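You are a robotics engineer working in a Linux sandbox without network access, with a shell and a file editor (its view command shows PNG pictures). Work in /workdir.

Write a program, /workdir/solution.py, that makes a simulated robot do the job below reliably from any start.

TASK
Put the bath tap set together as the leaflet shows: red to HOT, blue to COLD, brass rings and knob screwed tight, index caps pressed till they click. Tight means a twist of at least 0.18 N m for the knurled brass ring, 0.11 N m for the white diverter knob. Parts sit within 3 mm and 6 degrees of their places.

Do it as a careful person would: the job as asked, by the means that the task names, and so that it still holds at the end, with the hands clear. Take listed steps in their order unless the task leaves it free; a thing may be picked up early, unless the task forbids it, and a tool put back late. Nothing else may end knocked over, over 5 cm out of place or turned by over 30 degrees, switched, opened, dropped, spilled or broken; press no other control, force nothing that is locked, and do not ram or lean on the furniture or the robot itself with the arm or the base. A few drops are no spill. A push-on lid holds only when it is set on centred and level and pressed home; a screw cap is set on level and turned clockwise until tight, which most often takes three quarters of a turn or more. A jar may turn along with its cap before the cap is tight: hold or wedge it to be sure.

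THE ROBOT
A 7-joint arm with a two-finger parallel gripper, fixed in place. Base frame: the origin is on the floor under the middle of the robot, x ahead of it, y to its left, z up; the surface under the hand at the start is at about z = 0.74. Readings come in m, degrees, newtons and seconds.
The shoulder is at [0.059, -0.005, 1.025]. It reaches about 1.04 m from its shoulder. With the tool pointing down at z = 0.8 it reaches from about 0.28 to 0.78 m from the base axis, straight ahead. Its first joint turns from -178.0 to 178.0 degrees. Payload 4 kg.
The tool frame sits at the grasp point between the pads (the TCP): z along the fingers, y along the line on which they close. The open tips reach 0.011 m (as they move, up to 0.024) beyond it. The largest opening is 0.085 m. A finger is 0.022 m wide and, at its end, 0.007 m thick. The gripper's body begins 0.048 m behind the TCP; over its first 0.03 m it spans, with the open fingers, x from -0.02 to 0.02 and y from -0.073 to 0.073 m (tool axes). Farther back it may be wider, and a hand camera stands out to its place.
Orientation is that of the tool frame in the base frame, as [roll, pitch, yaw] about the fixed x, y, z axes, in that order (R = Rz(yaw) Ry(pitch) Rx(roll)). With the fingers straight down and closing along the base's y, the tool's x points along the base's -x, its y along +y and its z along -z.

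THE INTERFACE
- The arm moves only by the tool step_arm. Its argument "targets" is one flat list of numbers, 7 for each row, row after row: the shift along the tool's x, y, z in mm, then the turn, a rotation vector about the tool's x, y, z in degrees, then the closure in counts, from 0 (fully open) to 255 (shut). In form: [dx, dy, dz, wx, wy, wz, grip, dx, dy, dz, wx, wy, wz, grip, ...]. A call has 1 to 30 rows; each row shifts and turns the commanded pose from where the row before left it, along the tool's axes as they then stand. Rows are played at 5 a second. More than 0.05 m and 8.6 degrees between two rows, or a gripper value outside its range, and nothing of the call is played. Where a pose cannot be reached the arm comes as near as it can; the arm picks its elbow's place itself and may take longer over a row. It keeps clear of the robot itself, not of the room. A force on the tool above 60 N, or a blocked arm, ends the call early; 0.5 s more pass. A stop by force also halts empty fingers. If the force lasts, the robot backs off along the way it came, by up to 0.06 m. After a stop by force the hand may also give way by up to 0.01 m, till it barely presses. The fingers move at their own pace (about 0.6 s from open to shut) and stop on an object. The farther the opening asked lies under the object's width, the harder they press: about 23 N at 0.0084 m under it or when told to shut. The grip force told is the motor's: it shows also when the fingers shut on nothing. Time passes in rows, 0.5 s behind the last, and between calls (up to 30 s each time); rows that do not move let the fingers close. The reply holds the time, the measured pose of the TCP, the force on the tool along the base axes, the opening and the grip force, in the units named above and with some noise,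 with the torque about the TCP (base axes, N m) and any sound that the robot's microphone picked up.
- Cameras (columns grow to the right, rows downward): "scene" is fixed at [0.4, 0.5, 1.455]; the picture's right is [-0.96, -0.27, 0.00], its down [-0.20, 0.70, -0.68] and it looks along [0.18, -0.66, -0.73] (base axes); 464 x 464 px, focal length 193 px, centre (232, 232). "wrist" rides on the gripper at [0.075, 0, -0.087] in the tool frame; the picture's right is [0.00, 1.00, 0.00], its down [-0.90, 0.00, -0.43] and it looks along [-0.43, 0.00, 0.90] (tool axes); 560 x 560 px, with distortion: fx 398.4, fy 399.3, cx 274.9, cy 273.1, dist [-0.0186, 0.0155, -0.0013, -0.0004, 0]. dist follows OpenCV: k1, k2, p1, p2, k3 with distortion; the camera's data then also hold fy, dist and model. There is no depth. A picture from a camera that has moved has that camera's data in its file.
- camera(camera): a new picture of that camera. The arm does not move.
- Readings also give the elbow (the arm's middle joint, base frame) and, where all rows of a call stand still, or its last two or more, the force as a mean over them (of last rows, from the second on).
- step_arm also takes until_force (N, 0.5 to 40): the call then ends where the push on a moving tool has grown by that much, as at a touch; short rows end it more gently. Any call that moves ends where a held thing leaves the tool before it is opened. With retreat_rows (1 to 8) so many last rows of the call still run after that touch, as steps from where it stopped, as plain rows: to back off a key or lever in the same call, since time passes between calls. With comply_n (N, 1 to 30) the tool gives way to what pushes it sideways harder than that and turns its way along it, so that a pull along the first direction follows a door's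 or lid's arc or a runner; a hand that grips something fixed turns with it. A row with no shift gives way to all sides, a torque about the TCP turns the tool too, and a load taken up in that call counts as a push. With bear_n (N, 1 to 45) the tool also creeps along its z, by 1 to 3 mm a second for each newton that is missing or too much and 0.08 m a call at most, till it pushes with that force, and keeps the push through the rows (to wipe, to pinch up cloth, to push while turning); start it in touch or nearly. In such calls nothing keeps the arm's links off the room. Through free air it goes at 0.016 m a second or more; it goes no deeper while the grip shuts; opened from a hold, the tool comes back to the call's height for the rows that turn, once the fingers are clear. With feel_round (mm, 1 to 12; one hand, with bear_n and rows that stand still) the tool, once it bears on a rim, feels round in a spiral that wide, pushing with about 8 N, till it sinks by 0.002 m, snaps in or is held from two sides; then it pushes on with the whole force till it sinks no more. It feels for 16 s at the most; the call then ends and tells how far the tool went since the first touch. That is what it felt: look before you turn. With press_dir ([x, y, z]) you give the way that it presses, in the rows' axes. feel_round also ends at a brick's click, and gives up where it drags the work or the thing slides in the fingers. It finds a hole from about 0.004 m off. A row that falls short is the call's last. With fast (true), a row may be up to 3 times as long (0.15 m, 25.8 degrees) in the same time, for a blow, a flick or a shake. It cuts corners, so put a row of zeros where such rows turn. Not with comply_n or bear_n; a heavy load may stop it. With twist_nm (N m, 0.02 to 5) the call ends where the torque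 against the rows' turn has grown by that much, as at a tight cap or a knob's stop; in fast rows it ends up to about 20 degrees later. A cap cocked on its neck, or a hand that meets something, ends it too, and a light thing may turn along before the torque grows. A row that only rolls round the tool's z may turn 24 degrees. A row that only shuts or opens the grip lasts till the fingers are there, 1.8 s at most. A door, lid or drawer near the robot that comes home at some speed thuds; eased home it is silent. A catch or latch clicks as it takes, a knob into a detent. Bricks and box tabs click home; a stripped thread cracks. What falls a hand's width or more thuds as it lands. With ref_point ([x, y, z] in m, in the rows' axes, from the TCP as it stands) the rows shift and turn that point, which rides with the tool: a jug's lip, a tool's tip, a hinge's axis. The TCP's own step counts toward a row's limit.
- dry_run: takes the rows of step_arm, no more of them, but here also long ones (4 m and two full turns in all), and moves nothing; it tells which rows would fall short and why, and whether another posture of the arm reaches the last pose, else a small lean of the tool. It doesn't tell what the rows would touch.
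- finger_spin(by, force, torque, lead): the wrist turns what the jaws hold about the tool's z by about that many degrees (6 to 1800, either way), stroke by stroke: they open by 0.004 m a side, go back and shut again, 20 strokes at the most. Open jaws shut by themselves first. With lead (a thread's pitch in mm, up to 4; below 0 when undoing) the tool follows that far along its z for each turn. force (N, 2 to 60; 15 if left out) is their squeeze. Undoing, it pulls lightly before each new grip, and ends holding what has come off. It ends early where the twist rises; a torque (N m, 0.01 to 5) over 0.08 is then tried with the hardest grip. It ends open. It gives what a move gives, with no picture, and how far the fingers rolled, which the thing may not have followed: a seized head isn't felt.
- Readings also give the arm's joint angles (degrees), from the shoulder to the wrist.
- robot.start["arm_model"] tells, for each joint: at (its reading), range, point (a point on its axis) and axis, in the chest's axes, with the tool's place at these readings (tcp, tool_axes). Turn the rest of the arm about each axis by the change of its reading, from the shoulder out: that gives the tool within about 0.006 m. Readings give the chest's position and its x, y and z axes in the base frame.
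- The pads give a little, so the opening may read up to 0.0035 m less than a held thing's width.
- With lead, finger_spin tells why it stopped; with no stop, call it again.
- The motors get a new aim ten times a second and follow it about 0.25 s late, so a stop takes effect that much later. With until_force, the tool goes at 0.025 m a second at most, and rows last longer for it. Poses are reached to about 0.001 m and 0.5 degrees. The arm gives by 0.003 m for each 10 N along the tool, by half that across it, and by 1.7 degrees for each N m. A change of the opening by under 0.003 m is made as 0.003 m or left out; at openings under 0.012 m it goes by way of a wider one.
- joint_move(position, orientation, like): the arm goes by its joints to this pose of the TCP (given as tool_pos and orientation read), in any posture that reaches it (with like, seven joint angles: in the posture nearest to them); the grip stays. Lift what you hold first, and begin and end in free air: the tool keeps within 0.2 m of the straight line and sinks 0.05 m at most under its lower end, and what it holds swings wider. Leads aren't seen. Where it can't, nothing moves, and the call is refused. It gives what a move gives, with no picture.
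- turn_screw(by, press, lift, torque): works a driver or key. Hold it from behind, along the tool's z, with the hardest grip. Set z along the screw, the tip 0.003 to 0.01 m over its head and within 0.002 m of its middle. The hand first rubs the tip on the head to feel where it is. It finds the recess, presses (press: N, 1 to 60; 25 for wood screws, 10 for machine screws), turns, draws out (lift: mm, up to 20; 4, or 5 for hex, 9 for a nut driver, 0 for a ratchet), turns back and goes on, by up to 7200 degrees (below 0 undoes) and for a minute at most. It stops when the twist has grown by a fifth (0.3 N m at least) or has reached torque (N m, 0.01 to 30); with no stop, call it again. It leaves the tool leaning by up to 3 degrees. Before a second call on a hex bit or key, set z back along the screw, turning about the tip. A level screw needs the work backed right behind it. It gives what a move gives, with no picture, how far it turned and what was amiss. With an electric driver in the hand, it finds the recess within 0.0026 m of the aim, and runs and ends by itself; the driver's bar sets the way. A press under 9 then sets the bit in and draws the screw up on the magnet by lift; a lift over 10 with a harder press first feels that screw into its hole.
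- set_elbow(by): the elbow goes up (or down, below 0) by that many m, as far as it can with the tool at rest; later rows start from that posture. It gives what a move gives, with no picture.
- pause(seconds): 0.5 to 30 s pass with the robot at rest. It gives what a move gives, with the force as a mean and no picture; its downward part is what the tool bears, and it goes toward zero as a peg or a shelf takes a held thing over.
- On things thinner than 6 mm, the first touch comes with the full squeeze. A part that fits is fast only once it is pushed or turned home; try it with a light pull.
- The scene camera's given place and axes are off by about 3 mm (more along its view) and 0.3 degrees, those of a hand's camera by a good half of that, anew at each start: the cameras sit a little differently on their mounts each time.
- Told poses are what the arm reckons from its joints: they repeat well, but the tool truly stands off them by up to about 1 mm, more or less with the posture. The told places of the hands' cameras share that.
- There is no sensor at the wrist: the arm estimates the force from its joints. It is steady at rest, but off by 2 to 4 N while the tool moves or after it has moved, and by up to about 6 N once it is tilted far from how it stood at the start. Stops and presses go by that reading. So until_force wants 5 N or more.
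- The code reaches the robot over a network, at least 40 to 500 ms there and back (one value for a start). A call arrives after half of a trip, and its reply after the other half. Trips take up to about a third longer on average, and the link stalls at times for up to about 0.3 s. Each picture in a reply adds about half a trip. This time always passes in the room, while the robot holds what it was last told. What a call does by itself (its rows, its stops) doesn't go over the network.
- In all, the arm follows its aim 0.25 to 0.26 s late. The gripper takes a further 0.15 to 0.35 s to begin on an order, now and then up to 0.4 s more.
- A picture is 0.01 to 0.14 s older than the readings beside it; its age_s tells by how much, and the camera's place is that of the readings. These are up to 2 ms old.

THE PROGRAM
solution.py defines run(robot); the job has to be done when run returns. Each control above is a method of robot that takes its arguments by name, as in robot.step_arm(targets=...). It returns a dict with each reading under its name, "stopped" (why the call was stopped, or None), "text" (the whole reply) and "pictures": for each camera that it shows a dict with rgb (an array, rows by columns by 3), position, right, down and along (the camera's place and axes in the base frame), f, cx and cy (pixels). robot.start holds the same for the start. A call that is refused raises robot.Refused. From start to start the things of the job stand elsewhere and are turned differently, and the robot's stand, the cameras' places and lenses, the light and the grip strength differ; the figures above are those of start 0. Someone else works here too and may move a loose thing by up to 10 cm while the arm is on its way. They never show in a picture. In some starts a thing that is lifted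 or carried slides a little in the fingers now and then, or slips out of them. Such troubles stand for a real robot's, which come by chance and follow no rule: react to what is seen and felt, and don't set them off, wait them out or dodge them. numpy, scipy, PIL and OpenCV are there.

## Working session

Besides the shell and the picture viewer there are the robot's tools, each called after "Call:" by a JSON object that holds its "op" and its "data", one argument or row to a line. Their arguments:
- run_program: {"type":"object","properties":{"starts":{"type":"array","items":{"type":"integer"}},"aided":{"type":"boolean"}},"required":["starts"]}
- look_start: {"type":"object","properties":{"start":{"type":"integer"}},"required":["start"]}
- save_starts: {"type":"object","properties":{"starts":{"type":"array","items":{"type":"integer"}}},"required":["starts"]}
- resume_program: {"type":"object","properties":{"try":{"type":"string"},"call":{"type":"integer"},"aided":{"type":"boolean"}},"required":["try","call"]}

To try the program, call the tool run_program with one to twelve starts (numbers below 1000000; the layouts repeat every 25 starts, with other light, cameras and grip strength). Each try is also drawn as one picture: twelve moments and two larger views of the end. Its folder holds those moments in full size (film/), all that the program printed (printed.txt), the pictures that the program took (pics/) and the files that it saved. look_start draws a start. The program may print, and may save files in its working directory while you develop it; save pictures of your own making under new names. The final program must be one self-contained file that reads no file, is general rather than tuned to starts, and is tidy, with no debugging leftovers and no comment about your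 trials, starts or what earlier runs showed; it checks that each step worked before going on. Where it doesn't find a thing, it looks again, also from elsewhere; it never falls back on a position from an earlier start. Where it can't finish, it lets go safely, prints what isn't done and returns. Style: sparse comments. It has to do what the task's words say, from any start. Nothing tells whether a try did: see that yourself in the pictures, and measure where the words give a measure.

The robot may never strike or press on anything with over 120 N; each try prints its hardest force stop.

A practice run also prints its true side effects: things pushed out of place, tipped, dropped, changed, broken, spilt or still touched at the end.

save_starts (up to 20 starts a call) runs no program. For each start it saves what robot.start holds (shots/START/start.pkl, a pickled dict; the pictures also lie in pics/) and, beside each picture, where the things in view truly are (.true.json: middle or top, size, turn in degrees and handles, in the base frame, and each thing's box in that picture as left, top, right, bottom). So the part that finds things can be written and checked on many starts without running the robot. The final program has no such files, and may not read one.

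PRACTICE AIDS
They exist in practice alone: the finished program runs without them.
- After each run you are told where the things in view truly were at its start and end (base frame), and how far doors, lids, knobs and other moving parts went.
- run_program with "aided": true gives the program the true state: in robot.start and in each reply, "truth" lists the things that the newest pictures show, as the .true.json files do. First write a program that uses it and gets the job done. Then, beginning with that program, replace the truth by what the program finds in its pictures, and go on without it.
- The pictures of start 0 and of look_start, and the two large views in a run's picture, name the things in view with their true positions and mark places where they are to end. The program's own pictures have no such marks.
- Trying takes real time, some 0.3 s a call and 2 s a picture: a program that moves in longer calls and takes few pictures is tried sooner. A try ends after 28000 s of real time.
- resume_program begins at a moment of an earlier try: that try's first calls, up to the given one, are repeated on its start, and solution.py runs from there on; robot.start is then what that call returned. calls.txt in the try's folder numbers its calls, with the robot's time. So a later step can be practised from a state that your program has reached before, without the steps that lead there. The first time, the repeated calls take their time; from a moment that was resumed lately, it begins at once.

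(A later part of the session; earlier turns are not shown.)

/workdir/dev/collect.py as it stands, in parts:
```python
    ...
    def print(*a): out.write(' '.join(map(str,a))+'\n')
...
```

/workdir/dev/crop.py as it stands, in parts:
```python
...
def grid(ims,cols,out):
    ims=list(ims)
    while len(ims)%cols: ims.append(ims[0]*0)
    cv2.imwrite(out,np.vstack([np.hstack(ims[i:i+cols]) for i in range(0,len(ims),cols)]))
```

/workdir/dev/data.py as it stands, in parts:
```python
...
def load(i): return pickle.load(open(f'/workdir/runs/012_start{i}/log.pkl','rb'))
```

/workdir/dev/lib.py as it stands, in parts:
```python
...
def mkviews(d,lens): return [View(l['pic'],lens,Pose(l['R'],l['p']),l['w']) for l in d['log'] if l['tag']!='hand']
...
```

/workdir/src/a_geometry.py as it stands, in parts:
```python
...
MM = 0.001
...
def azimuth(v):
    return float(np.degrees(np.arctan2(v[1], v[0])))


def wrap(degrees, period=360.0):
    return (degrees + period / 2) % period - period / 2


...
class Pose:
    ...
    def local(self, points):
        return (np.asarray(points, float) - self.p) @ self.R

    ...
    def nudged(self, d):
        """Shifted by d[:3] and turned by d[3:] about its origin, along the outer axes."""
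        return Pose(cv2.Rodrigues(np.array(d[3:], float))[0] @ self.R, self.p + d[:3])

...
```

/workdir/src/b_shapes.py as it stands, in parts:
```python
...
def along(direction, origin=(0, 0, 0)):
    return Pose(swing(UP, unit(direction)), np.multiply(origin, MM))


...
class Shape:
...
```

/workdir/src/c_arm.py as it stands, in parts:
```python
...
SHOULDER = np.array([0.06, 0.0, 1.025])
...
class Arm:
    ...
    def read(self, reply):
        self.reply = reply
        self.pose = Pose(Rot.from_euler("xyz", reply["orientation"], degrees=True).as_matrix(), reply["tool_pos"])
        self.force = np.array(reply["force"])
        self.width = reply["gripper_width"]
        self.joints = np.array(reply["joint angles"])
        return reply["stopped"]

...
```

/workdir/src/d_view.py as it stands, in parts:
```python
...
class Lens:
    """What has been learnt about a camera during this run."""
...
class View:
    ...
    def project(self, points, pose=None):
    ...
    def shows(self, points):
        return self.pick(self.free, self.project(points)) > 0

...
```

```bash
cd /workdir && cat src/c_arm.py src/d_view.py
```

```text
# ---------------------------------------------------------------- arm

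SHOULDER = np.array([0.06, 0.0, 1.025])
UPPER_ARM, FOREARM, HAND = 0.421, 0.314, 0.31
WIDEST = 0.085


def tool_axes(pointing, yaw):
    """Fingers along `pointing`; swung back to straight down, the camera's side would head to `yaw`."""
    return swing(-UP, pointing) @ turn(UP, yaw) @ np.diag([1.0, -1.0, -1.0])


def posture(pose):
    """Joint angles that reach the pose with the elbow up, or None."""
    span = pose.p - HAND * pose.axis - SHOULDER
    far = np.linalg.norm(span)
    if not 0.26 < far < 0.715:
        return None
    base = azimuth(span)
    bend = np.degrees(np.arccos((far ** 2 - UPPER_ARM ** 2 - FOREARM ** 2) / (2 * UPPER_ARM * FOREARM)))
    shoulder = angle(UP, span) - np.degrees(np.arcsin(FOREARM * np.sin(np.radians(bend)) / far))
    across = heading(base + 90)
    forearm = turn(across, shoulder + bend) @ UP
    hinge = unit(np.cross(forearm, pose.axis))
    twist = np.degrees(np.arctan2(np.cross(hinge, across) @ forearm, hinge @ across))
    roll = np.degrees(np.arctan2(pose.R[:, 0] @ hinge, -pose.R[:, 1] @ hinge))
    return np.array([base, shoulder, 0, bend, twist, angle(forearm, pose.axis), roll])


def strain(pose):
    """How awkward a pose is for the arm; infinite where it is out of reach."""
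    q = posture(pose)
    if q is None or q[5] > 108 or abs(q[4]) > 150 or abs(q[6]) > 160:
        return np.inf
    excess = [(42 - q[3]) / 14, (28 - q[5]) / 10, (q[5] - 95) / 12, (abs(q[4]) - 90) / 40, (abs(q[6]) - 110) / 45]
    return float(np.sum(np.maximum(excess, 0) ** 2))


class Arm:
    """Keeps track of the commanded pose (`aim`), from which all rows count."""

    def __init__(self, robot):
        self.robot = robot
        self.opening = WIDEST
        self.read(robot.start)
        self.resync()

    def read(self, reply):
        self.reply = reply
        self.pose = Pose(Rot.from_euler("xyz", reply["orientation"], degrees=True).as_matrix(), reply["tool_pos"])
        self.force = np.array(reply["force"])
        self.width = reply["gripper_width"]
        self.joints = np.array(reply["joint angles"])
        return reply["stopped"]

    def resync(self):
        self.aim, self.settled = self.pose, 1

    def row(self, shift=(0, 0, 0), spin=(0, 0, 0), opening=None):
        opening = self.opening if opening is None else opening
        return [*np.divide(shift, MM), *spin, np.clip((WIDEST - opening) / WIDEST * 255, 0, 255)]

    def play(self, rows, **options):
        for first in range(0, len(rows), 30):
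            targets = [float(x) for row in rows[first:first + 30] for x in row]
            stopped = self.read(self.robot.step_arm(targets=targets, **options))
            if stopped:
                return stopped

    def between(self, start, goal, roll):
        """Poses from start to goal, turning the way that the last joint allows."""
        ends = []
        for pose, near in ((start, roll), (goal, None)):
            lean = swing(-UP, pose.axis)
            q = posture(pose)
            near = near if near is not None else 0 if q is None else q[6]
            middle = azimuth(pose.p - SHOULDER) + near
            ends.append(np.r_[pose.p, rotvec(lean), middle + wrap(azimuth(lean.T @ pose.R[:, 0]) - middle)])

        def at(share):
            v = ends[0] + share * (ends[1] - ends[0])
            return Pose(cv2.Rodrigues(v[3:6])[0] @ tool_axes(-UP, v[6]), v[:3])
        change = ends[1] - ends[0]
        return at, np.hypot(np.degrees(np.linalg.norm(change[3:6])), change[6])

    def move(self, *goals, step=0.048, sweep=8.0, rest=0, **options):
        rows, here, roll = [], self.aim, self.joints[6]
        for goal in goals:
            at, degrees = self.between(here, goal, roll)
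            count = int(max(np.linalg.norm(goal.p - here.p) / step, degrees / sweep)) + 1
            for i in range(count):
                there = at((i + 1) / count)
                change = here.inv @ there
                rows.append(self.row(change.p, np.degrees(rotvec(change.R))))
                here = there
            roll = None
        stopped = self.play(rows + [self.row()] * rest, **options)
        miss = self.pose.offset(here)
        if stopped or np.linalg.norm(miss[:3]) > 4 * MM or np.linalg.norm(miss[3:]) > 0.04:
            self.resync()
        else:
            self.settled += 1
            self.aim = here.nudged(miss / self.settled)
        return stopped

    def grip(self, opening):
        self.opening = opening
        self.play([self.row()])

    def unwind(self, goal):
        """Goes to a pose in free air by the joints, ending with the elbow up."""
        self.read(self.robot.joint_move(position=goal.p.tolist(), like=posture(goal).tolist(),
                                        orientation=Rot.from_matrix(goal.R).as_euler("xyz", degrees=True).tolist()))
        self.resync()

    def raise_elbow(self):
        if abs(self.joints[2]) > 35:
            self.read(self.robot.set_elbow(by=0.15))
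# ---------------------------------------------------------------- pictures

class Lens:
    """What has been learnt about a camera during this run."""

    def __init__(self):
        self.mount = Pose()
        self.gain = np.ones(3)
        self.slack = 18


class View:
    def __init__(self, picture, lens, tool=None, opening=WIDEST):
        self.picture, self.lens, self.tool, self.opening = picture, lens, tool, opening
        u, _, vt = np.linalg.svd(np.c_[picture["right"], picture["down"], picture["along"]])
        self.told = Pose(u @ vt, picture["position"])
        self.image = cv2.GaussianBlur(picture["rgb"].astype(np.float32), (0, 0), 0.7)
        self.scale = np.array([picture["f"], picture.get("fy", picture["f"])])
        self.centre = np.array([picture["cx"], picture["cy"]])
        self.dist = np.array(picture.get("dist", np.zeros(5)), float)
        self.update()

    def update(self):
        self.pose = self.told @ self.lens.mount
        self.memo = {}
        self.free = np.ones(self.image.shape[:2], np.uint8)
        self.free[3:-3, 3:-3] = 0
        if self.tool is not None:
            hand = self.silhouette(hand_pieces(round(self.opening / MM))[:11], self.tool)
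            self.free |= cv2.dilate(hand, np.ones((2 * self.lens.slack + 1,) * 2, np.uint8))
        self.free = 1 - self.free

    def project(self, points, pose=None):
        q = (pose or self.pose).local(points)
        x, y = [np.clip(q[..., i] / np.maximum(q[..., 2], 0.01), -3, 3) for i in (0, 1)]
        k1, k2, p1, p2 = self.dist[:4]
        r = x * x + y * y
        g = 1 + k1 * r + k2 * r * r
        return np.stack([x * g + 2 * p1 * x * y + p2 * (r + 2 * x * x),
                         y * g + 2 * p2 * x * y + p1 * (r + 2 * y * y)], -1) * self.scale + self.centre

    def ground(self, pixels, z):
        """Where the rays through the pixels meet the level z."""
        flat = cv2.undistortPoints(((np.reshape(pixels, (-1, 1, 2)) - self.centre) / self.scale), np.eye(3), self.dist)
        rays = np.c_[flat[:, 0], np.ones(len(flat))] @ self.pose.R.T
        return self.pose.p + rays * (z - self.pose.p[2]) / np.minimum(rays[:, 2:], -0.05)

    def pick(self, layer, pixels):
        column, row = np.clip(np.round(pixels), 0, len(layer) - 1).astype(int).T
        return layer[row, column].T

    def shows(self, points):
        return self.pick(self.free, self.project(points)) > 0

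    def density(self, point):
        """Pixels per metre at that place."""
        return self.scale[0] / np.linalg.norm(point - self.pose.p)

    def silhouette(self, pieces, pose):
        mask = np.zeros(self.image.shape[:2], np.uint8)
        for piece in pieces:
            hull = cv2.convexHull(np.round(self.project(pose(piece.corners)) * 8).astype(np.int32))
            cv2.fillConvexPoly(mask, hull, 1, cv2.LINE_8, 3)
        return mask

    def contour(self, shape, pose, others=()):
        """The shape's edge points that nothing hides: in its own frame, in pixels, and their steps in pixels."""
        points, steps = shape.edges(pose.local(self.pose.p))
        world = pose(points)
        pixels = self.project(world)
        keep = self.pick(self.free, pixels) > 0
        for other, where in others:
            keep[keep] = ~other.blocks(where.local(world[keep]), where.local(self.pose.p))
        ahead = self.project(pose(points[keep] + 0.01 * steps[keep]))
        return points[keep], pixels[keep], (ahead - pixels[keep]) * 100

    def slopes(self, pixels, across, reach):
        """The change of colour per pixel, at half-pixel steps along `across`."""
        offsets = np.arange(-reach - 1, reach + 1.01, 0.5)
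        spots = (pixels[:, None] + across[:, None] * offsets[:, None]).astype(np.float32)
        aside = (across[:, None, ::-1] * [1, -1]).astype(np.float32)
        line = sum(cv2.remap(self.image, spots + k * aside, None, cv2.INTER_LINEAR) for k in (-1, 0, 1)) / 3
        slope = np.linalg.norm((line[:, 2:] - line[:, :-2]) * self.lens.gain, axis=2)
        return offsets[1:-1], slope, self.pick(self.free, spots[:, 1:-1])

    def match(self, pixels, steps, reach):
        """For each point: the edge's normal, how far along it the picture's edge lies, and a weight."""
        across = unit(steps)[:, ::-1] * [-1, 1]
        offsets, slope, free = self.slopes(pixels, across, reach)
        before, here, after = slope[:, :-2], slope[:, 1:-1], slope[:, 2:]
        offsets = offsets[1:-1]
        merit = ((here >= before) & (here >= after)) * free[:, 1:-1] * np.minimum(here, 25)
        merit = merit * np.exp(-0.5 * (offsets / (0.6 * reach)) ** 2)
        best = np.arange(len(pixels)), merit.argmax(1)
        a, b, c = before[best], here[best], after[best]
        miss = offsets[best[1]] + np.clip(0.25 * (a - c) / np.minimum(a - 2 * b + c, -1e-6), -0.25, 0.25)
        weight = np.clip((b - 3) / 12, 0, 1) * (merit[best] > 0) / (1 + (miss / (0.3 * reach)) ** 2)
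        return across, miss, weight * np.minimum(np.linalg.norm(steps, axis=1), 8) / 3


def fit(shape, views, place, start, spread, reaches, others=()):
    """The values near `start` (give or take `spread`) for which place(values) lays the shape on the pictures' edges."""
    values = np.array(start, float)
    prior = np.diag(1 / np.square(spread))
    for reach in reaches:
        pose = place(values)
        tried = [place(values + 1e-5 * e) for e in np.eye(len(values))]
        normal, pull = prior.copy(), prior @ (start - values)
        for view in views:
            points, pixels, steps = view.contour(shape, pose, others)
            if len(points):
                across, miss, weight = view.match(pixels, steps, reach)
                rate = ((view.project(np.array([p(points) for p in tried])) - pixels) * across).sum(2) / 1e-5
                normal += (rate * weight) @ rate.T
                pull += rate @ (weight * miss)
        values = values + np.linalg.solve(normal, pull)
    return values
```

```bash
cd /workdir && cat dev/lib.py dev/data.py dev/m_body2.py dev/collect.py dev/m_parts.py
```

```text
import sys, time, glob, os, json; sys.path.insert(0,'/workdir/dev')
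from data import *; from crop import *
for f in sorted(glob.glob('/workdir/src/*.py')): exec(compile(open(f).read(),f,'exec'))
np.set_printoptions(precision=3,suppress=True,linewidth=200)
def mkviews(d,lens): return [View(l['pic'],lens,Pose(l['R'],l['p']),l['w']) for l in d['log'] if l['tag']!='hand']
def draw(v,sh,pose,size=300,h=None,others=(),text=None):
    P,uv,_=v.contour(sh,pose,others); a=v.project(pose(sh.corners)); c=(a.max(0)+a.min(0))/2; h=h or max(20,(a.max(0)-a.min(0)).max()*0.65)
    im=crop((255*np.clip(v.picture['rgb'][...,::-1]/255,0,1)**0.75).astype(np.uint8),c[0],c[1],h,size,1)
    for q in (uv-c+h)*size/2/h: cv2.circle(im,(int(q[0]*16),int(q[1]*16)),16,(255,0,255),-1,cv2.LINE_AA,4)
    if text: cv2.putText(im,text,(2,11),0,0.4,(0,255,255),1)
    return im
def bundle(groups,make,par,free,reaches,own=0.0003):
    """groups: dicts(views,pose,free6,cal(bool)); fits the dims in common"""
    par=dict(par)
    def alle(sh,eye): return [np.concatenate(x) for x in zip(*[p.edges(eye) for p in sh.pieces if p.drawn])]
    for reach in reaches:
        sh=make(par); shs=[make({**par,k:par[k]+0.01}) for k in free]; K=len(free)
        HH=np.eye(K)/0.5**2; gg=np.zeros(K); back=[]; rms=[]
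        for G in groups:
            vs=G['views']; pose=G['pose']; nv=len(vs); rows=[];rs=[];ws=[]
            for iv,v in enumerate(vs):
                v.own=getattr(v,'own',np.zeros(3)); v.pose=(v.told@v.lens.mount).shifted(v.own)
                eye=pose.local(v.pose.p); P,T,m=alle(sh,eye); m[m]=~sh.blocks(P[m],eye); m&=v.shows(pose(P))
                if not m.any(): continue
                X=pose(P[m]); uv=v.project(X); n,r,w=v.match(uv,(v.project(pose(P[m]+0.01*T[m]))-uv)*100,reach)
                Gr=np.stack([((v.project(X+e*1e-5)-uv)*n).sum(1)/1e-5 for e in np.eye(3)],1)
                Jp=np.c_[Gr,np.cross(X-pose.p,Gr)]; Jw=-np.c_[Gr,np.cross(X-v.pose.p,Gr)]; Jc=np.c_[Jw[:,:3]@v.pose.R,Jw[:,3:]@v.pose.R]
                Jd=[]
                for s2 in shs:
                    P2=alle(s2,eye)[0]; Jd.append((((P2[m]-P[m])@pose.R.T)*Gr).sum(1)/0.01 if len(P2)==len(P) else np.zeros(m.sum()))
                Jo=np.zeros((len(r),3*nv)); Jo[:,3*iv:3*iv+3]=Jw[:,:3]
                rows.append(np.c_[np.array(Jd).reshape(K,len(r)).T,Jp,Jc,Jo]); rs.append(r); ws.append(w)
            J=np.vstack(rows); r=np.concatenate(rs); w=np.concatenate(ws); rms.append(np.sqrt((w*r*r).sum()/w.sum()))
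            cal=vs[0].lens.mount.offset(Pose())
            sig=np.r_[np.where(G['free'],1,1e-7),np.array([.003]*3+[.004]*3) if G.get('cal') else [1e-7]*6,[own]*3*nv]
            cur=np.r_[np.zeros(6),cal*bool(G.get('cal')),np.concatenate([v.own for v in vs])]
            H=J.T@(J*w[:,None]); g=J.T@(w*r); H[K:,K:]+=np.diag(1/sig**2); g[K:]-=cur/sig**2
            A=np.linalg.solve(H[K:,K:],np.c_[H[K:,:K],g[K:]]); HH+=H[:K,:K]-H[:K,K:]@A[:,:K]; gg+=g[:K]-H[:K,K:]@A[:,K]; back.append(A)
        dd=np.linalg.solve(HH,gg) if K else np.zeros(0)
        for k,x in zip(free,dd): par[k]+=x
        for G,A in zip(groups,back):
            d=A[:,K]-A[:,:K]@dd; G['pose']=G['pose'].nudged(d[:6])
            if G.get('cal'): L=G['views'][0].lens; L.mount=L.mount.nudged(d[6:12])
            for iv,v in enumerate(G['views']): v.own=v.own+d[12+3*iv:15+3*iv]; v.pose=(v.told@v.lens.mount).shifted(v.own)
    print({k:round(float(par[k]),2) for k in par},'rms',np.round(rms,2)[:14])
    return par
import pickle
def load(i): return pickle.load(open(f'/workdir/runs/012_start{i}/log.pkl','rb'))
exec(open('/workdir/dev/lib.py').read())
def make(d):
    ps=[]
    for sx in (-1,1):
        f=Pose(None,[sx*d['X']*MM,0,0])
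        ps.append(Turned([(0,d['zb']),(d['rf'],d['zb']),(d['rp'],d['zf']),(d['rp'],d['zs']),(d['rn'],d['zs']),(d['rn'],d['zn']),(d['ri'],d['zn']),(d['ri'],d['zi']),(0,d['zi'])],f,crease=30))
        ps.append(Box((sx*d['lx']-d['lw'],sx*d['lx']+d['lw']),(d['ly0'],d['ly1']),(22,d['zl']),drawn=3))
    ps.append(Turned([(0,55),(d['rb'],66),(d['rb'],d['zboss']),(d['rpin'],d['zboss']),(d['rpin'],103.5),(1.5,d['ztip']),(0,d['ztip'])],crease=60))
    ps.append(rod(d['rbar'],-50,50,along([1,0,0],[0,0,d['zbar']]),drawn=False))
    ps.append(Box((-d['bx'],d['bx']),(-d['by'],d['by']),(0,d['bz']),drawn=5))
    ps.append(rod(12,0,125,along([0,-1,0.1],[0,0,50]),drawn=False))
    return Shape(*ps)
par=dict(X=75,zb=22,zl=22.4,rf=30,rp=25,zf=31,zs=72,rn=17.4,zn=84,ri=13.7,zi=58,lx=75,lw=25,ly0=-47,ly1=-33,rb=14,zboss=78,rpin=2.9,ztip=105,rbar=15,zbar=48,bx=125,by=50,bz=22)
groups=[]
for i in range(12):
    d=load(i); L=Lens(); vs=mkviews(d,L); b=[t for t in d['truth'] if 'body' in t['name']][0]
    p=np.array(b['centre'])+0.04*heading(b['yaw']+90); p[2]=0.75
    groups.append(dict(views=vs[1:4]+vs[5:10],pose=Pose(turn(UP,b['yaw']),p),free=[1,1,0,0,0,1],cal=True,p0=p,yaw=b['yaw']))
bundle(groups,make,par,[],[9,7,5,4,3,2])
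p=bundle(groups,make,par,[k for k in par if k not in ('X','zn','rbar','zbar','zi','ztip')],[3,2,2,2,2])
for G in groups: print((G['pose'].p-G['p0'])*1000,round(wrap(azimuth(G['pose'].R[:,0])-G['yaw']),1),G['views'][0].lens.mount.offset(Pose())*[1e3,1e3,1e3,57.3,57.3,57.3],np.abs([v.own for v in G['views']]).max(0)*1000)
pickle.dump([(G['pose'].R,G['pose'].p,G['views'][0].lens.mount.offset(Pose())) for G in groups],open('v/cal.pkl','wb'))
sh=make(p); grid([draw(groups[i]['views'][j],sh,groups[i]['pose'],700,h=260) for i,j in ((1,4),(7,5),(4,6),(10,7))],2,'v/a.png')
import pickle, time

def board_from_scene(pic):
    rgb = cv2.GaussianBlur(pic['rgb'], (0,0), 1).astype(float) + 4
    r,g,b = rgb.transpose(2,0,1)
    m = ((g > 1.12*r) & (g > 1.0*b)).astype(np.uint8)
    v,u = np.nonzero(m)
    d = pic['along'] + ((u-pic['cx'])/pic['f'])[:,None]*pic['right'] + ((v-pic['cy'])/pic['f'])[:,None]*pic['down']
    return pic['position'] + d*((0.75-pic['position'][2])/d[:,2])[:,None]

def view_pose(target, dist, spin, lean, off=8):
    """camera sees target `off` degrees above the picture's middle"""
    az = azimuth(target - SHOULDER)
    R = tool_axes(-UP*np.cos(np.radians(lean)) + heading(az)*np.sin(np.radians(lean)), az+spin)
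    a = np.radians(25.5-off)
    return Pose(R, target - R@(np.array([0.075,0,-0.087]) + dist*np.array([-np.sin(a),0,np.cos(a)])))

def best_view(target, dist, spin, lean0=0, off=8):
    c = [(strain(view_pose(target,dist,spin,l,off)) + ((l-lean0)/20)**2, l) for l in range(-10,50,5)]
    return view_pose(target,dist,spin,min(c)[1],off)

def run(robot):
    out=open('out.txt','w',1)
    def print(*a): out.write(' '.join(map(str,a))+'\n')
    arm = Arm(robot); log = []; truth = {}
    def note(ts):
        for t in ts: truth[(t['name'], round(t['centre'][0],2), round(t['centre'][1],2))] = t
    note(robot.start['truth'])
    def shot(tag, pose, fast=True):
        t0 = arm.reply['time_s']; a0 = arm.aim
        kw = dict(step=0.075, sweep=14, fast=True) if fast else {}
        st = arm.move(pose, rest=1, **kw)
        if abs(arm.joints[2])>35:
            j=arm.joints; t1=arm.reply['time_s']; p1=arm.pose; arm.raise_elbow(); print('elbow',j,arm.joints,'dt %.1f'%(arm.reply['time_s']-t1),(arm.pose.offset(p1)*1000).round(1),arm.reply['text'].split('\n')[-1])
        r = robot.camera(camera='wrist'); note(r['truth'])
        q = posture(pose)
        print(tag, 'dt %.1f'%(arm.reply['time_s']-t0), 'd %.2f a %.0f'%(np.linalg.norm(pose.p-a0.p), np.degrees(np.linalg.norm(pose.offset(a0)[3:]))), 'err', (arm.pose.offset(pose)[:3]*1000).round(1), st or '', arm.joints, None if q is None else q.round())
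        log.append(dict(tag=tag, pic=r['pictures']['wrist'], p=arm.pose.p, R=arm.pose.R, w=arm.width, truth=r['truth']))
    body = [t for t in truth.values() if t['name']=='bath tap body'][0]
    X = board_from_scene(robot.start['pictures']['scene'])
    X = X[np.linalg.norm(X[:,:2]-body['centre'][:2],axis=1)<0.3]
    c = X.mean(0); u = np.linalg.svd(X-c, full_matrices=False)[2][0]
    if (arm.pose.p-c)@u>0: u=-u
    az=azimuth(c); arm.unwind(Pose(tool_axes(-UP,az), heading(az)*0.45+UP*1.1)); print('unwind',robot.start['joint angles'],arm.joints,arm.reply['time_s'])
    for s in (-0.3,-0.15,0,0.15,0.3):
        shot('survey', best_view(c+u*s, 0.38, 0, 15, off=12))
    B = np.array(body['centre']) + 0.04*heading(body['yaw']+90)
    for spin,lean,dist in ((0,10,0.24),(-70,0,0.22),(-135,0,0.26),(60,0,0.26),(125,0,0.22)):
        shot('body', best_view(B, dist, spin, lean, off=6))
    parts = [t for t in truth.values() if max(t.get('size',[1]))<0.08]
    seen=[]
    parts.sort(key=lambda t:-(np.array(t['centre'])-c)@u)
    for t in parts:
        P=np.array(t['centre'])
        if any(np.linalg.norm(P-x)<0.012 for x in seen): continue
        seen.append(P)
        for spin in ((0,) if t['tilt']<3 else (-60,60)):
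            pose=best_view(P, 0.22, spin, 0, off=6)
            pose.p[2]=max(pose.p[2],0.895)
            shot(t['name'], pose, fast=False)
    S=robot.start['pictures']['scene']
    if abs(S['position'][1]-0.5)<0.01 and S['f']>200:
        P=np.array([0.45,0.36,1.08])
        for yaw in (-60,-15,30,75,120):
            arm.move(Pose(tool_axes(-UP,yaw),P),rest=1); arm.grip(0.085 if yaw<20 else 0.03)
            log.append(dict(tag='hand', pic=robot.camera(camera='scene')['pictures']['scene'], p=arm.pose.p, R=arm.pose.R, w=arm.width))
    pickle.dump(dict(log=log, truth=list(truth.values()), start=robot.start), open('log.pkl','wb'))
exec(open('/workdir/dev/m_body.py').read().split("if __name__")[0])
p,R,t,cal=pickle.load(open('v/body.pkl','rb')); pose=Pose(R,t)
p2,pose2,cal2=bundle(views,make,p,list(p),pose,[1,1,0,0,0,1],cal,[1]*6,[2,2,2],own=0.001)
print(np.array([v.own[:3] for v in views]).T.round(5)*1000)
allv=[V(l['pic']) for l in log]
for v in allv: v.setcal(cal)
def seen(P):
    out=[]
    for v in allv:
        q=v.cam.local(np.array(P)); uv=v.project(np.array(P))
        if 0.05<q[2]<0.30 and (uv>40).all() and uv[0]<520 and (uv[1]<300 or (uv[1]<470 and 190<uv[0]<370)) and angle(v.cam.p-P,UP)<65: out.append(v)
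    return out
ims=[]
def fit(name,make,par,P,yaw=0,fixed=(),pf=[1,1,0,0,0,0],R=None):
    vs=seen(P); print(name,len(vs))
    pose=Pose(turn(UP,yaw) if R is None else R,P)
    q,pose,_=bundle(vs,make,par,[],pose,pf,cal,[0]*6,[5,4,3],verbose=False)
    q,pose,_=bundle(vs,make,par,[k for k in par if k not in fixed],pose,pf,cal,[0]*6,[4,4,3,3,2,2,2,2],own=0.0002)
    for v in vs: v.own[:]=0
    vs.sort(key=lambda v:-angle(v.cam.p-P,UP)/np.linalg.norm(v.cam.p-P)**2)
    ims.extend([draw(v,make(q),pose,380) for v in (vs[0],vs[-1])])
cart=lambda d:Shape([Turned([(0,0),(d['r'],0),(d['r'],d['h']),(d['rs'],d['h']),(d['rs'],d['hc']),(d['rt'],d['H']),(0,d['H'])])],90)
for P in ([0.652,0.483,0.75],[0.739,0.1,0.75]): fit('cart',cart,dict(r=12.5,h=34,rs=4.3,hc=74,rt=2.5,H=76),P)
ring=lambda d:Shape([Turned([(18,0),(d['r'],0),(d['r'],d['h']),(d['rh'],d['h']),(d['rh'],d['hi']),(18,d['hi'])])],60)
for P in ([0.629,0.542,0.75],[0.78,-0.011,0.75]): fit('ring',ring,dict(r=20.3,h=22,rh=6,hi=19),P)
shr=lambda d:Shape([Turned([(22,0),(d['r'],0),(d['r'],d['h']),(d['r2'],d['h2']),(d['rh'],d['H']),(d['rh'],d['hi']),(22,24)],crease=30)],70)
for P in ([0.556,0.511,0.75],[0.694,-0.008,0.75]): fit('shroud',shr,dict(r=24.3,h=26,r2=17,h2=30,rh=6.5,H=31,hi=28),P)
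def han(d):
    ps=[Turned([(d['rh'],0),(d['r'],0),(d['r'],d['H']),(d['rh'],d['H'])])]
    for a in range(4): ps.append(Turned([(0,10),(d['ra'],10),(d['ra'],d['a1']),(d['rk'],d['a2']),(d['rk'],d['a3']),(d['re'],d['L']),(0,d['L'])],along(heading(90*a),[0,0,d['za']]),crease=80))
    return Shape(ps,70)
for P,y in (([0.558,0.436,0.75],-84),([0.645,0.07,0.75],-34)): fit('handle',han,dict(rh=4.7,r=12,H=24,ra=4,a1=20,rk=6,a2=22.5,a3=27,re=4,L=29,za=17),P,y,pf=[1,1,0,0,0,1])
col=lambda d:Shape([Turned([(d['rh'],0),(d['r'],0),(d['r'],d['h']),(d['rh'],d['h'])])],40)
fit('collar',col,dict(rh=3.6,r=11,h=16),[0.462,0.13,0.74])
cap=lambda d:Shape([Turned([(5,0),(d['r'],0),(d['r'],d['h']),(d['r2'],d['h2']),(0,d['H']),(0,8),(5,8)],crease=45)],40)
fit('cap',cap,dict(r=10.5,h=10,r2=7,h2=12.3,H=13),[0.63,-0.011,0.75])
fit('capside',cap,dict(r=10.5,h=10,r2=7,h2=12.3,H=13),np.array([0.458,0.399,0.7505])+0.0065*heading(6),pf=[1]*6,R=swing(UP,-heading(6)))
kn=lambda d:Shape([Turned([(3,0),(d['r0'],0),(d['r'],d['h0']),(d['r'],d['h']),(d['r2'],d['h2']),(0,d['H']),(0,12),(3,12)],crease=45)],50)
fit('knob',kn,dict(r0=9,r=14,h0=8,h=20,r2=10,h2=24,H=25),[0.564,-0.075,0.75])
grid(ims,5,'v/a.png')
```

```bash
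cd /workdir && cat dev/crop.py dev/col.py dev/sheet.py && python3 -c "
exec(open('dev/lib.py').read())
for i in (3,7):
    d=load(i)
    for t in d['truth']: print(i,{k:t[k] for k in t if k not in('box','boxes')})
d=load(7); print([l['tag'][:8] for l in d['log']]); print(d['start'].keys())
ims=[l['pic']['rgb'][...,::-1] for l in d['log'][:5]]+[cv2.resize(d['start']['pictures']['scene']['rgb'][...,::-1],(560,560))]
grid(ims,3,'v/a.png')
"; ls shots | head -30
```

```text
import sys, cv2, numpy as np
def crop(f,x,y,h,size=450,gain=1.3):
    im=cv2.imread(f) if isinstance(f,str) else f
    s=size/(2*h)
    M=np.array([[s,0,-(x-h)*s],[0,s,-(y-h)*s]])
    return np.clip(cv2.warpAffine(im,M,(size,size),flags=cv2.INTER_CUBIC)*gain,0,255).astype(np.uint8)
def grid(ims,cols,out):
    ims=list(ims)
    while len(ims)%cols: ims.append(ims[0]*0)
    cv2.imwrite(out,np.vstack([np.hstack(ims[i:i+cols]) for i in range(0,len(ims),cols)]))
import sys; sys.path.insert(0,'/workdir/dev')
from data import *; from crop import *
for f in ('a_geometry','b_shapes'): exec(open(f'/workdir/src/{f}.py').read())
def proj(pic,X):
    q=Pose(np.c_[pic['right'],pic['down'],pic['along']],pic['position']).local(X); return q[...,:2]/q[...,2:]*pic['f']+[pic['cx'],pic['cy']]
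ims=[]
for i in range(12):
    d=load(i); b=[t for t in d['truth'] if 'board' in t['name']][0]; B=Pose(turn(UP,b['yaw']),b['centre'])
    rng=np.random.default_rng(0); g=B(rng.uniform(-1,1,(600,3))*[.32,.11,0]); w=B(rng.uniform(-1,1,(600,3))*[.32,.03,0]+[0,-0.16,0])
    out=[]
    for X in (g,w):
        cs=[]
        for l in d['log'][:5]:
            uv=proj(l['pic'],X).astype(int); ok=(uv>0).all(1)&(uv[:,0]<560)&(uv[:,1]<330); cs.append(l['pic']['rgb'][uv[ok,1],uv[ok,0]])
        out.append(np.median(np.concatenate(cs),0))
        if X is g: per=[int(np.median(c[:,1])) for c in cs]
    gain=np.array([58,90,74])/out[0]
    print(i,out,per,(out[1]*gain).round())
    if i in (0,2,4,7,8,10):
      n=0
      for l in d['log'][10:]:
        if l['tag']=='hand' or n>=14: continue
        t=min([t for t in d['truth'] if t['name']==l['tag']],key=lambda t:np.linalg.norm(proj(l['pic'],np.array(t['centre']))-[275,230]))
        uv=proj(l['pic'],np.array(t['centre'])); ims.append((i,l['tag'].split()[-1],crop((np.clip(l['pic']['rgb']*gain,0,255)[...,::-1]).astype(np.uint8),uv[0],uv[1],70,135,1.0))); n+=1
      while n<14: ims.append((i,'zz',ims[0][2]*0)); n+=1
ims.sort(key=lambda x:x[:2]); grid([x[2] for x in ims],14,'v/a.png')
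import sys, cv2, numpy as np
# usage: sheet.py out cols scale [rot] files...
out, cols, sc = sys.argv[1], int(sys.argv[2]), float(sys.argv[3])
fs = sys.argv[4:]
rot = fs[0]=='rot'
if rot: fs = fs[1:]
ims=[]
for f in fs:
    im=cv2.imread(f)
    if rot: im=im[::-1,::-1].copy()
    im=cv2.resize(im,(int(560*sc),int(560*sc)),interpolation=cv2.INTER_CUBIC if sc>1 else cv2.INTER_AREA)
    cv2.putText(im,'/'.join(f.split('/')[-3::2])[:-4],(3,14),0,0.45,(0,255,255),1)
    ims.append(im)
while len(ims)%cols: ims.append(ims[0]*0)
cv2.imwrite(out,np.vstack([np.hstack(ims[i:i+cols]) for i in range(0,len(ims),cols)]))
3 {'name': 'bath tap body', 'centre': [0.563, 0.28, 0.802], 'size': [0.25, 0.18, 0.105], 'yaw': -85.0, 'tilt': 0, 'foot_top_z': [0.75, 0.855]}
3 {'name': 'red tap cartridge', 'centre': [0.626, 0.467, 0.788], 'size': [0.025, 0.025, 0.076], 'yaw': -85.0, 'tilt': 0, 'foot_top_z': [0.75, 0.826]}
3 {'name': 'chrome shroud', 'centre': [0.441, 0.553, 0.765], 'size': [0.049, 0.049, 0.031], 'yaw': 1.0, 'tilt': 0, 'foot_top_z': [0.75, 0.781]}
3 {'name': 'cross handle', 'centre': [0.546, 0.459, 0.762], 'size': [0.058, 0.058, 0.024], 'yaw': -40.0, 'tilt': 0, 'foot_top_z': [0.75, 0.774]}
3 {'name': 'blue tap cartridge', 'centre': [0.685, 0.103, 0.788], 'size': [0.025, 0.025, 0.076], 'yaw': -162.0, 'tilt': 0, 'foot_top_z': [0.75, 0.826]}
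3 {'name': 'chrome shroud', 'centre': [0.669, 0.02, 0.765], 'size': [0.049, 0.049, 0.031], 'yaw': 94.0, 'tilt': 0, 'foot_top_z': [0.75, 0.781]}
3 {'name': 'cross handle', 'centre': [0.579, 0.101, 0.762], 'size': [0.058, 0.058, 0.024], 'yaw': -40.0, 'tilt': 0, 'foot_top_z': [0.75, 0.774]}
3 {'name': 'black diverter collar', 'centre': [0.436, 0.302, 0.748], 'size': [0.022, 0.022, 0.016], 'yaw': -52.0, 'tilt': 0, 'foot_top_z': [0.74, 0.756]}
3 {'name': 'knurled brass ring', 'centre': [0.618, 0.519, 0.761], 'size': [0.041, 0.041, 0.022], 'yaw': -1.0, 'tilt': 0, 'foot_top_z': [0.75, 0.772]}
3 {'name': 'red index cap', 'centre': [0.416, 0.49, 0.75], 'size': [0.021, 0.021, 0.013], 'yaw': -89.0, 'tilt': 90, 'foot_top_z': [0.737, 0.763]}
3 {'name': 'knurled brass ring', 'centre': [0.487, 0.076, 0.761], 'size': [0.041, 0.041, 0.022], 'yaw': -59.0, 'tilt': 0, 'foot_top_z': [0.75, 0.772]}
3 {'name': 'blue index cap', 'centre': [0.511, 0.024, 0.756], 'size': [0.021, 0.021, 0.013], 'yaw': -85.0, 'tilt': 0, 'foot_top_z': [0.75, 0.763]}
3 {'name': 'white diverter knob', 'centre': [0.406, -0.007, 0.754], 'size': [0.028, 0.028, 0.025], 'yaw': 78.0, 'tilt': 90, 'foot_top_z': [0.736, 0.771]}
3 {'name': 'green work board', 'centre': [0.573, 0.281, 0.745], 'size': [0.65, 0.24, 0.01], 'yaw': -85.0, 'tilt': 0, 'foot_top_z': [0.74, 0.75]}
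3 {'name': 'folded pyjama top', 'centre': [0.611, -0.182, 0.771], 'size': [0.189, 0.229, 0.021], 'yaw': -83.0, 'tilt': 0, 'foot_top_z': [0.761, 0.782]}
3 {'name': 'folded pyjama top', 'centre': [0.62, -0.177, 0.75], 'size': [0.189, 0.229, 0.021], 'yaw': -86.0, 'tilt': 0, 'foot_top_z': [0.738, 0.762]}
3 {'name': 'tap leaflet', 'centre': [0.838, 0.197, 0.873], 'size': [0.42, 0.193, 0.265], 'yaw': -91.0, 'tilt': 0, 'foot_top_z': [0.74, 1.005]}
3 {'name': 'yellow pyjama top', 'centre': [0.521, 0.741, 0.772], 'corners': [[0.428, 0.662, 0.744], [0.479, 0.636, 0.744], [0.633, 0.799, 0.748], [0.556, 0.843, 0.742]], 'top_z': 0.851, 'own_corners': [[0.533, 0.663, 0.741], [0.517, 0.734, 0.741], [0.614, 0.799, 0.741], [0.449, 0.679, 0.741]], 'lies_open': 0.2, 'neck': [0.535, 0.827, 0.745]}
7 {'name': 'bath tap body', 'centre': [0.624, 0.208, 0.802], 'size': [0.25, 0.18, 0.105], 'yaw': -96.0, 'tilt': 0, 'foot_top_z': [0.75, 0.855]}
7 {'name': 'red tap cartridge', 'centre': [0.732, 0.401, 0.788], 'size': [0.025, 0.025, 0.076], 'yaw': 49.0, 'tilt': 0, 'foot_top_z': [0.75, 0.826]}
7 {'name': 'chrome shroud', 'centre': [0.631, 0.524, 0.765], 'size': [0.049, 0.049, 0.031], 'yaw': 60.0, 'tilt': 0, 'foot_top_z': [0.75, 0.781]}
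7 {'name': 'cross handle', 'centre': [0.642, 0.387, 0.762], 'size': [0.058, 0.058, 0.024], 'yaw': -51.0, 'tilt': 0, 'foot_top_z': [0.75, 0.774]}
7 {'name': 'blue tap cartridge', 'centre': [0.716, 0.04, 0.788], 'size': [0.025, 0.025, 0.076], 'yaw': 24.0, 'tilt': 0, 'foot_top_z': [0.75, 0.826]}
7 {'name': 'chrome shroud', 'centre': [0.596, -0.061, 0.765], 'size': [0.049, 0.049, 0.031], 'yaw': -96.0, 'tilt': 0, 'foot_top_z': [0.75, 0.781]}
7 {'name': 'cross handle', 'centre': [0.612, 0.014, 0.762], 'size': [0.058, 0.058, 0.024], 'yaw': -89.0, 'tilt': 0, 'foot_top_z': [0.75, 0.774]}
7 {'name': 'knurled brass ring', 'centre': [0.795, 0.502, 0.757], 'size': [0.041, 0.041, 0.022], 'yaw': -98.0, 'tilt': 20, 'foot_top_z': [0.739, 0.775]}
7 {'name': 'red index cap', 'centre': [0.528, 0.448, 0.751], 'size': [0.021, 0.021, 0.013], 'yaw': -82.0, 'tilt': 36, 'foot_top_z': [0.738, 0.764]}
7 {'name': 'knurled brass ring', 'centre': [0.479, -0.06, 0.759], 'size': [0.041, 0.041, 0.022], 'yaw': -85.0, 'tilt': 26, 'foot_top_z': [0.738, 0.779]}
7 {'name': 'white diverter knob', 'centre': [0.44, 0.029, 0.752], 'size': [0.028, 0.028, 0.025], 'yaw': -81.0, 'tilt': 180, 'foot_top_z': [0.74, 0.765]}
7 {'name': 'yellow pyjama top', 'centre': [0.671, 0.669, 0.772], 'corners': [[0.565, 0.608, 0.744], [0.61, 0.573, 0.744], [0.793, 0.704, 0.748], [0.726, 0.762, 0.742]], 'top_z': 0.851, 'own_corners': [[0.668, 0.59, 0.741], [0.667, 0.662, 0.741], [0.774, 0.708, 0.741], [0.589, 0.622, 0.741]], 'lies_open': 0.2, 'neck': [0.702, 0.75, 0.745]}
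7 {'name': 'green work board', 'centre': [0.634, 0.207, 0.745], 'size': [0.65, 0.24, 0.01], 'yaw': -96.0, 'tilt': 0, 'foot_top_z': [0.74, 0.75]}
7 {'name': 'black diverter collar', 'centre': [0.498, 0.159, 0.753], 'size': [0.022, 0.022, 0.016], 'yaw': 76.0, 'tilt': 35, 'foot_top_z': [0.739, 0.767]}
7 {'name': 'tap leaflet', 'centre': [0.911, 0.245, 0.873], 'size': [0.42, 0.193, 0.265], 'yaw': -99.0, 'tilt': 0, 'foot_top_z': [0.74, 1.005]}
7 {'name': 'blue index cap', 'centre': [0.742, -0.045, 0.75], 'size': [0.021, 0.021, 0.013], 'yaw': 111.0, 'tilt': 90, 'foot_top_z': [0.737, 0.763]}
7 {'name': 'folded pyjama top', 'centre': [0.582, -0.255, 0.771], 'size': [0.189, 0.229, 0.021], 'yaw': -95.0, 'tilt': 0, 'foot_top_z': [0.761, 0.782]}
7 {'name': 'folded pyjama top', 'centre': [0.592, -0.252, 0.75], 'size': [0.189, 0.229, 0.021], 'yaw': -97.0, 'tilt': 0, 'foot_top_z': [0.738, 0.762]}
['survey', 'survey', 'survey', 'survey', 'survey', 'body', 'body', 'body', 'body', 'body', 'knurled ', 'knurled ', 'chrome s', 'blue ind', 'blue ind', 'white di', 'white di', 'cross ha', 'blue tap', 'black di', 'black di', 'cross ha', 'red tap ', 'red inde', 'red inde', 'knurled ', 'knurled ', 'chrome s']
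dict_keys(['stopped', 'text', 'time_s', 'tool_pos', 'orientation', 'force', 'ft_torque', 'gripper_width', 'finger_force', 'joint angles', 'elbow', 'chest position', 'chest axes', 'truth', 'pictures', 'arm_model'])
0
1
10
11
2
3
4
5
6
7
8
9
```

View /workdir/v/a.png

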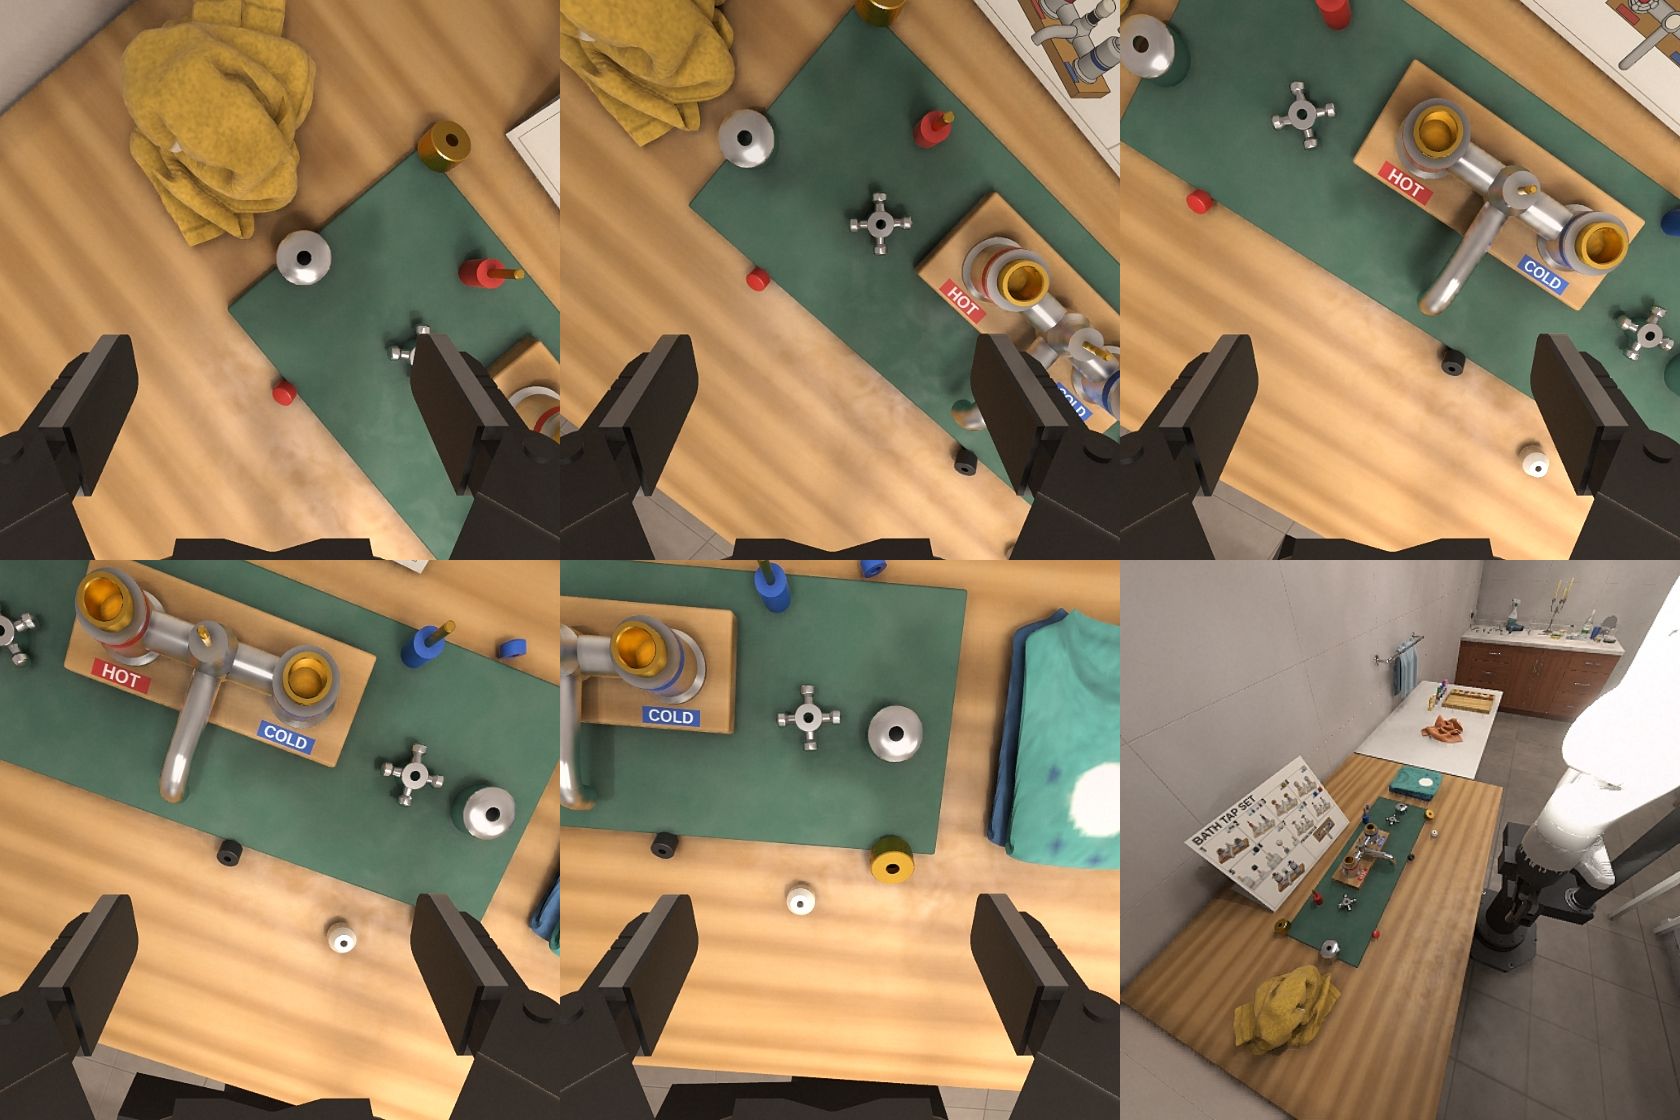

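```bash
cd /workdir && cat > dev/t_spout.py <<'EOF'
exec(open('/workdir/dev/lib.py').read())
import pickle
cal=pickle.load(open('v/cal.pkl','rb'))
groups=[]
for i in range(12):
    d=load(i); L=Lens(); L.mount=Pose().nudged(cal[i][2]); vs=mkviews(d,L); B=Pose(cal[i][0],cal[i][1])
    print(i,[round(float(np.hypot(*(B([x,0,0])-SHOULDER)[:2])),3) for x in (-.075,0,.075)],round(wrap(azimuth(B.R[:,1])-azimuth(B.p))),end=' | ')
    groups.append(dict(views=vs[1:4]+vs[5:10],pose=B,free=[0]*6))
def make(d):
    a=np.array([0,d['y1'],d['z1']]); 
    return Shape(rod(d['r'],22,np.hypot(d['y1'],d['z1']-d['z0']),along([0,d['y1'],d['z1']-d['z0']],[0,0,d['z0']])),
                 rod(d['r2'],0,np.hypot(d['y2']-d['y1'],d['z2']-d['z1']),along([0,d['y2']-d['y1'],d['z2']-d['z1']],a)))
par=dict(r=11,r2=11,z0=55,y1=-105,z1=60,y2=-122,z2=40)
# triangulate by a side-on unwarp: project the picture on the plane X=0
ims=[]
for i,G in enumerate(groups):
    B=G['pose']
    for v in G['views']:
        e=B.local(v.pose.p)
        if abs(e[0])/e[2]>0.62 and v.shows(B([[0,-.12,.05],[0,-.03,.06]])).all():
            Y,Z=np.meshgrid(np.arange(-150,30,.4),np.arange(110,0,-.4)); P=B(np.stack([0*Y,Y,Z],-1)*MM)
            im=cv2.remap(v.picture['rgb'][...,::-1].copy(),v.project(P).astype(np.float32),None,cv2.INTER_CUBIC)
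            for y in range(-140,30,20): cv2.line(im,(int((y+150)/.4),0),(int((y+150)/.4),8),(0,0,255))
            for z in range(0,110,20): cv2.line(im,(0,int((110-z)/.4)),(450,int((110-z)/.4)),(0,0,255))
            cv2.putText(im,str((e*1000).round()),(2,22),0,.4,(0,255,255)); ims.append((abs(e[0])/e[2],im))
ims.sort(key=lambda x:-x[0]); grid([x[1] for x in ims[:6]],3,'v/a.png')
EOF
python3 dev/t_spout.py
```

```text
0 [0.612, 0.59, 0.578] -13 | 1 [0.661, 0.641, 0.63] -10 | 2 [0.514, 0.443, 0.373] -117 | 3 [0.644, 0.612, 0.587] -20 | 4 [0.571, 0.624, 0.682] 50 | 5 [0.619, 0.642, 0.672] 17 | 6 [0.502, 0.568, 0.635] 57 | 7 [0.671, 0.637, 0.609] -23 | 8 [0.655, 0.63, 0.613] -14 | 9 [0.574, 0.499, 0.424] -93 | 10 [0.603, 0.612, 0.631] 6 | 11 [0.606, 0.61, 0.624] 2 | Traceback (most recent call last):
  File "/workdir/dev/t_spout.py", line 26, in <module>
    ims.sort(key=lambda x:-x[0]); grid([x[1] for x in ims[:6]],3,'v/a.png')
                                  ~~~~^^^^^^^^^^^^^^^^^^^^^^^^^^^^^^^^^^^^^
  File "/workdir/dev/crop.py", line 10, in grid
    cv2.imwrite(out,np.vstack([np.hstack(ims[i:i+cols]) for i in range(0,len(ims),cols)]))
                    ~~~~~~~~~^^^^^^^^^^^^^^^^^^^^^^^^^^^^^^^^^^^^^^^^^^^^^^^^^^^^^^^^^^^^
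    return _nx.concatenate(arrs, 0, dtype=dtype, casting=casting)
           ~~~~~~~~~~~~~~~^^^^^^^^^^^^^^^^^^^^^^^^^^^^^^^^^^^^^^^
ValueError: need at least one array to concatenate
```

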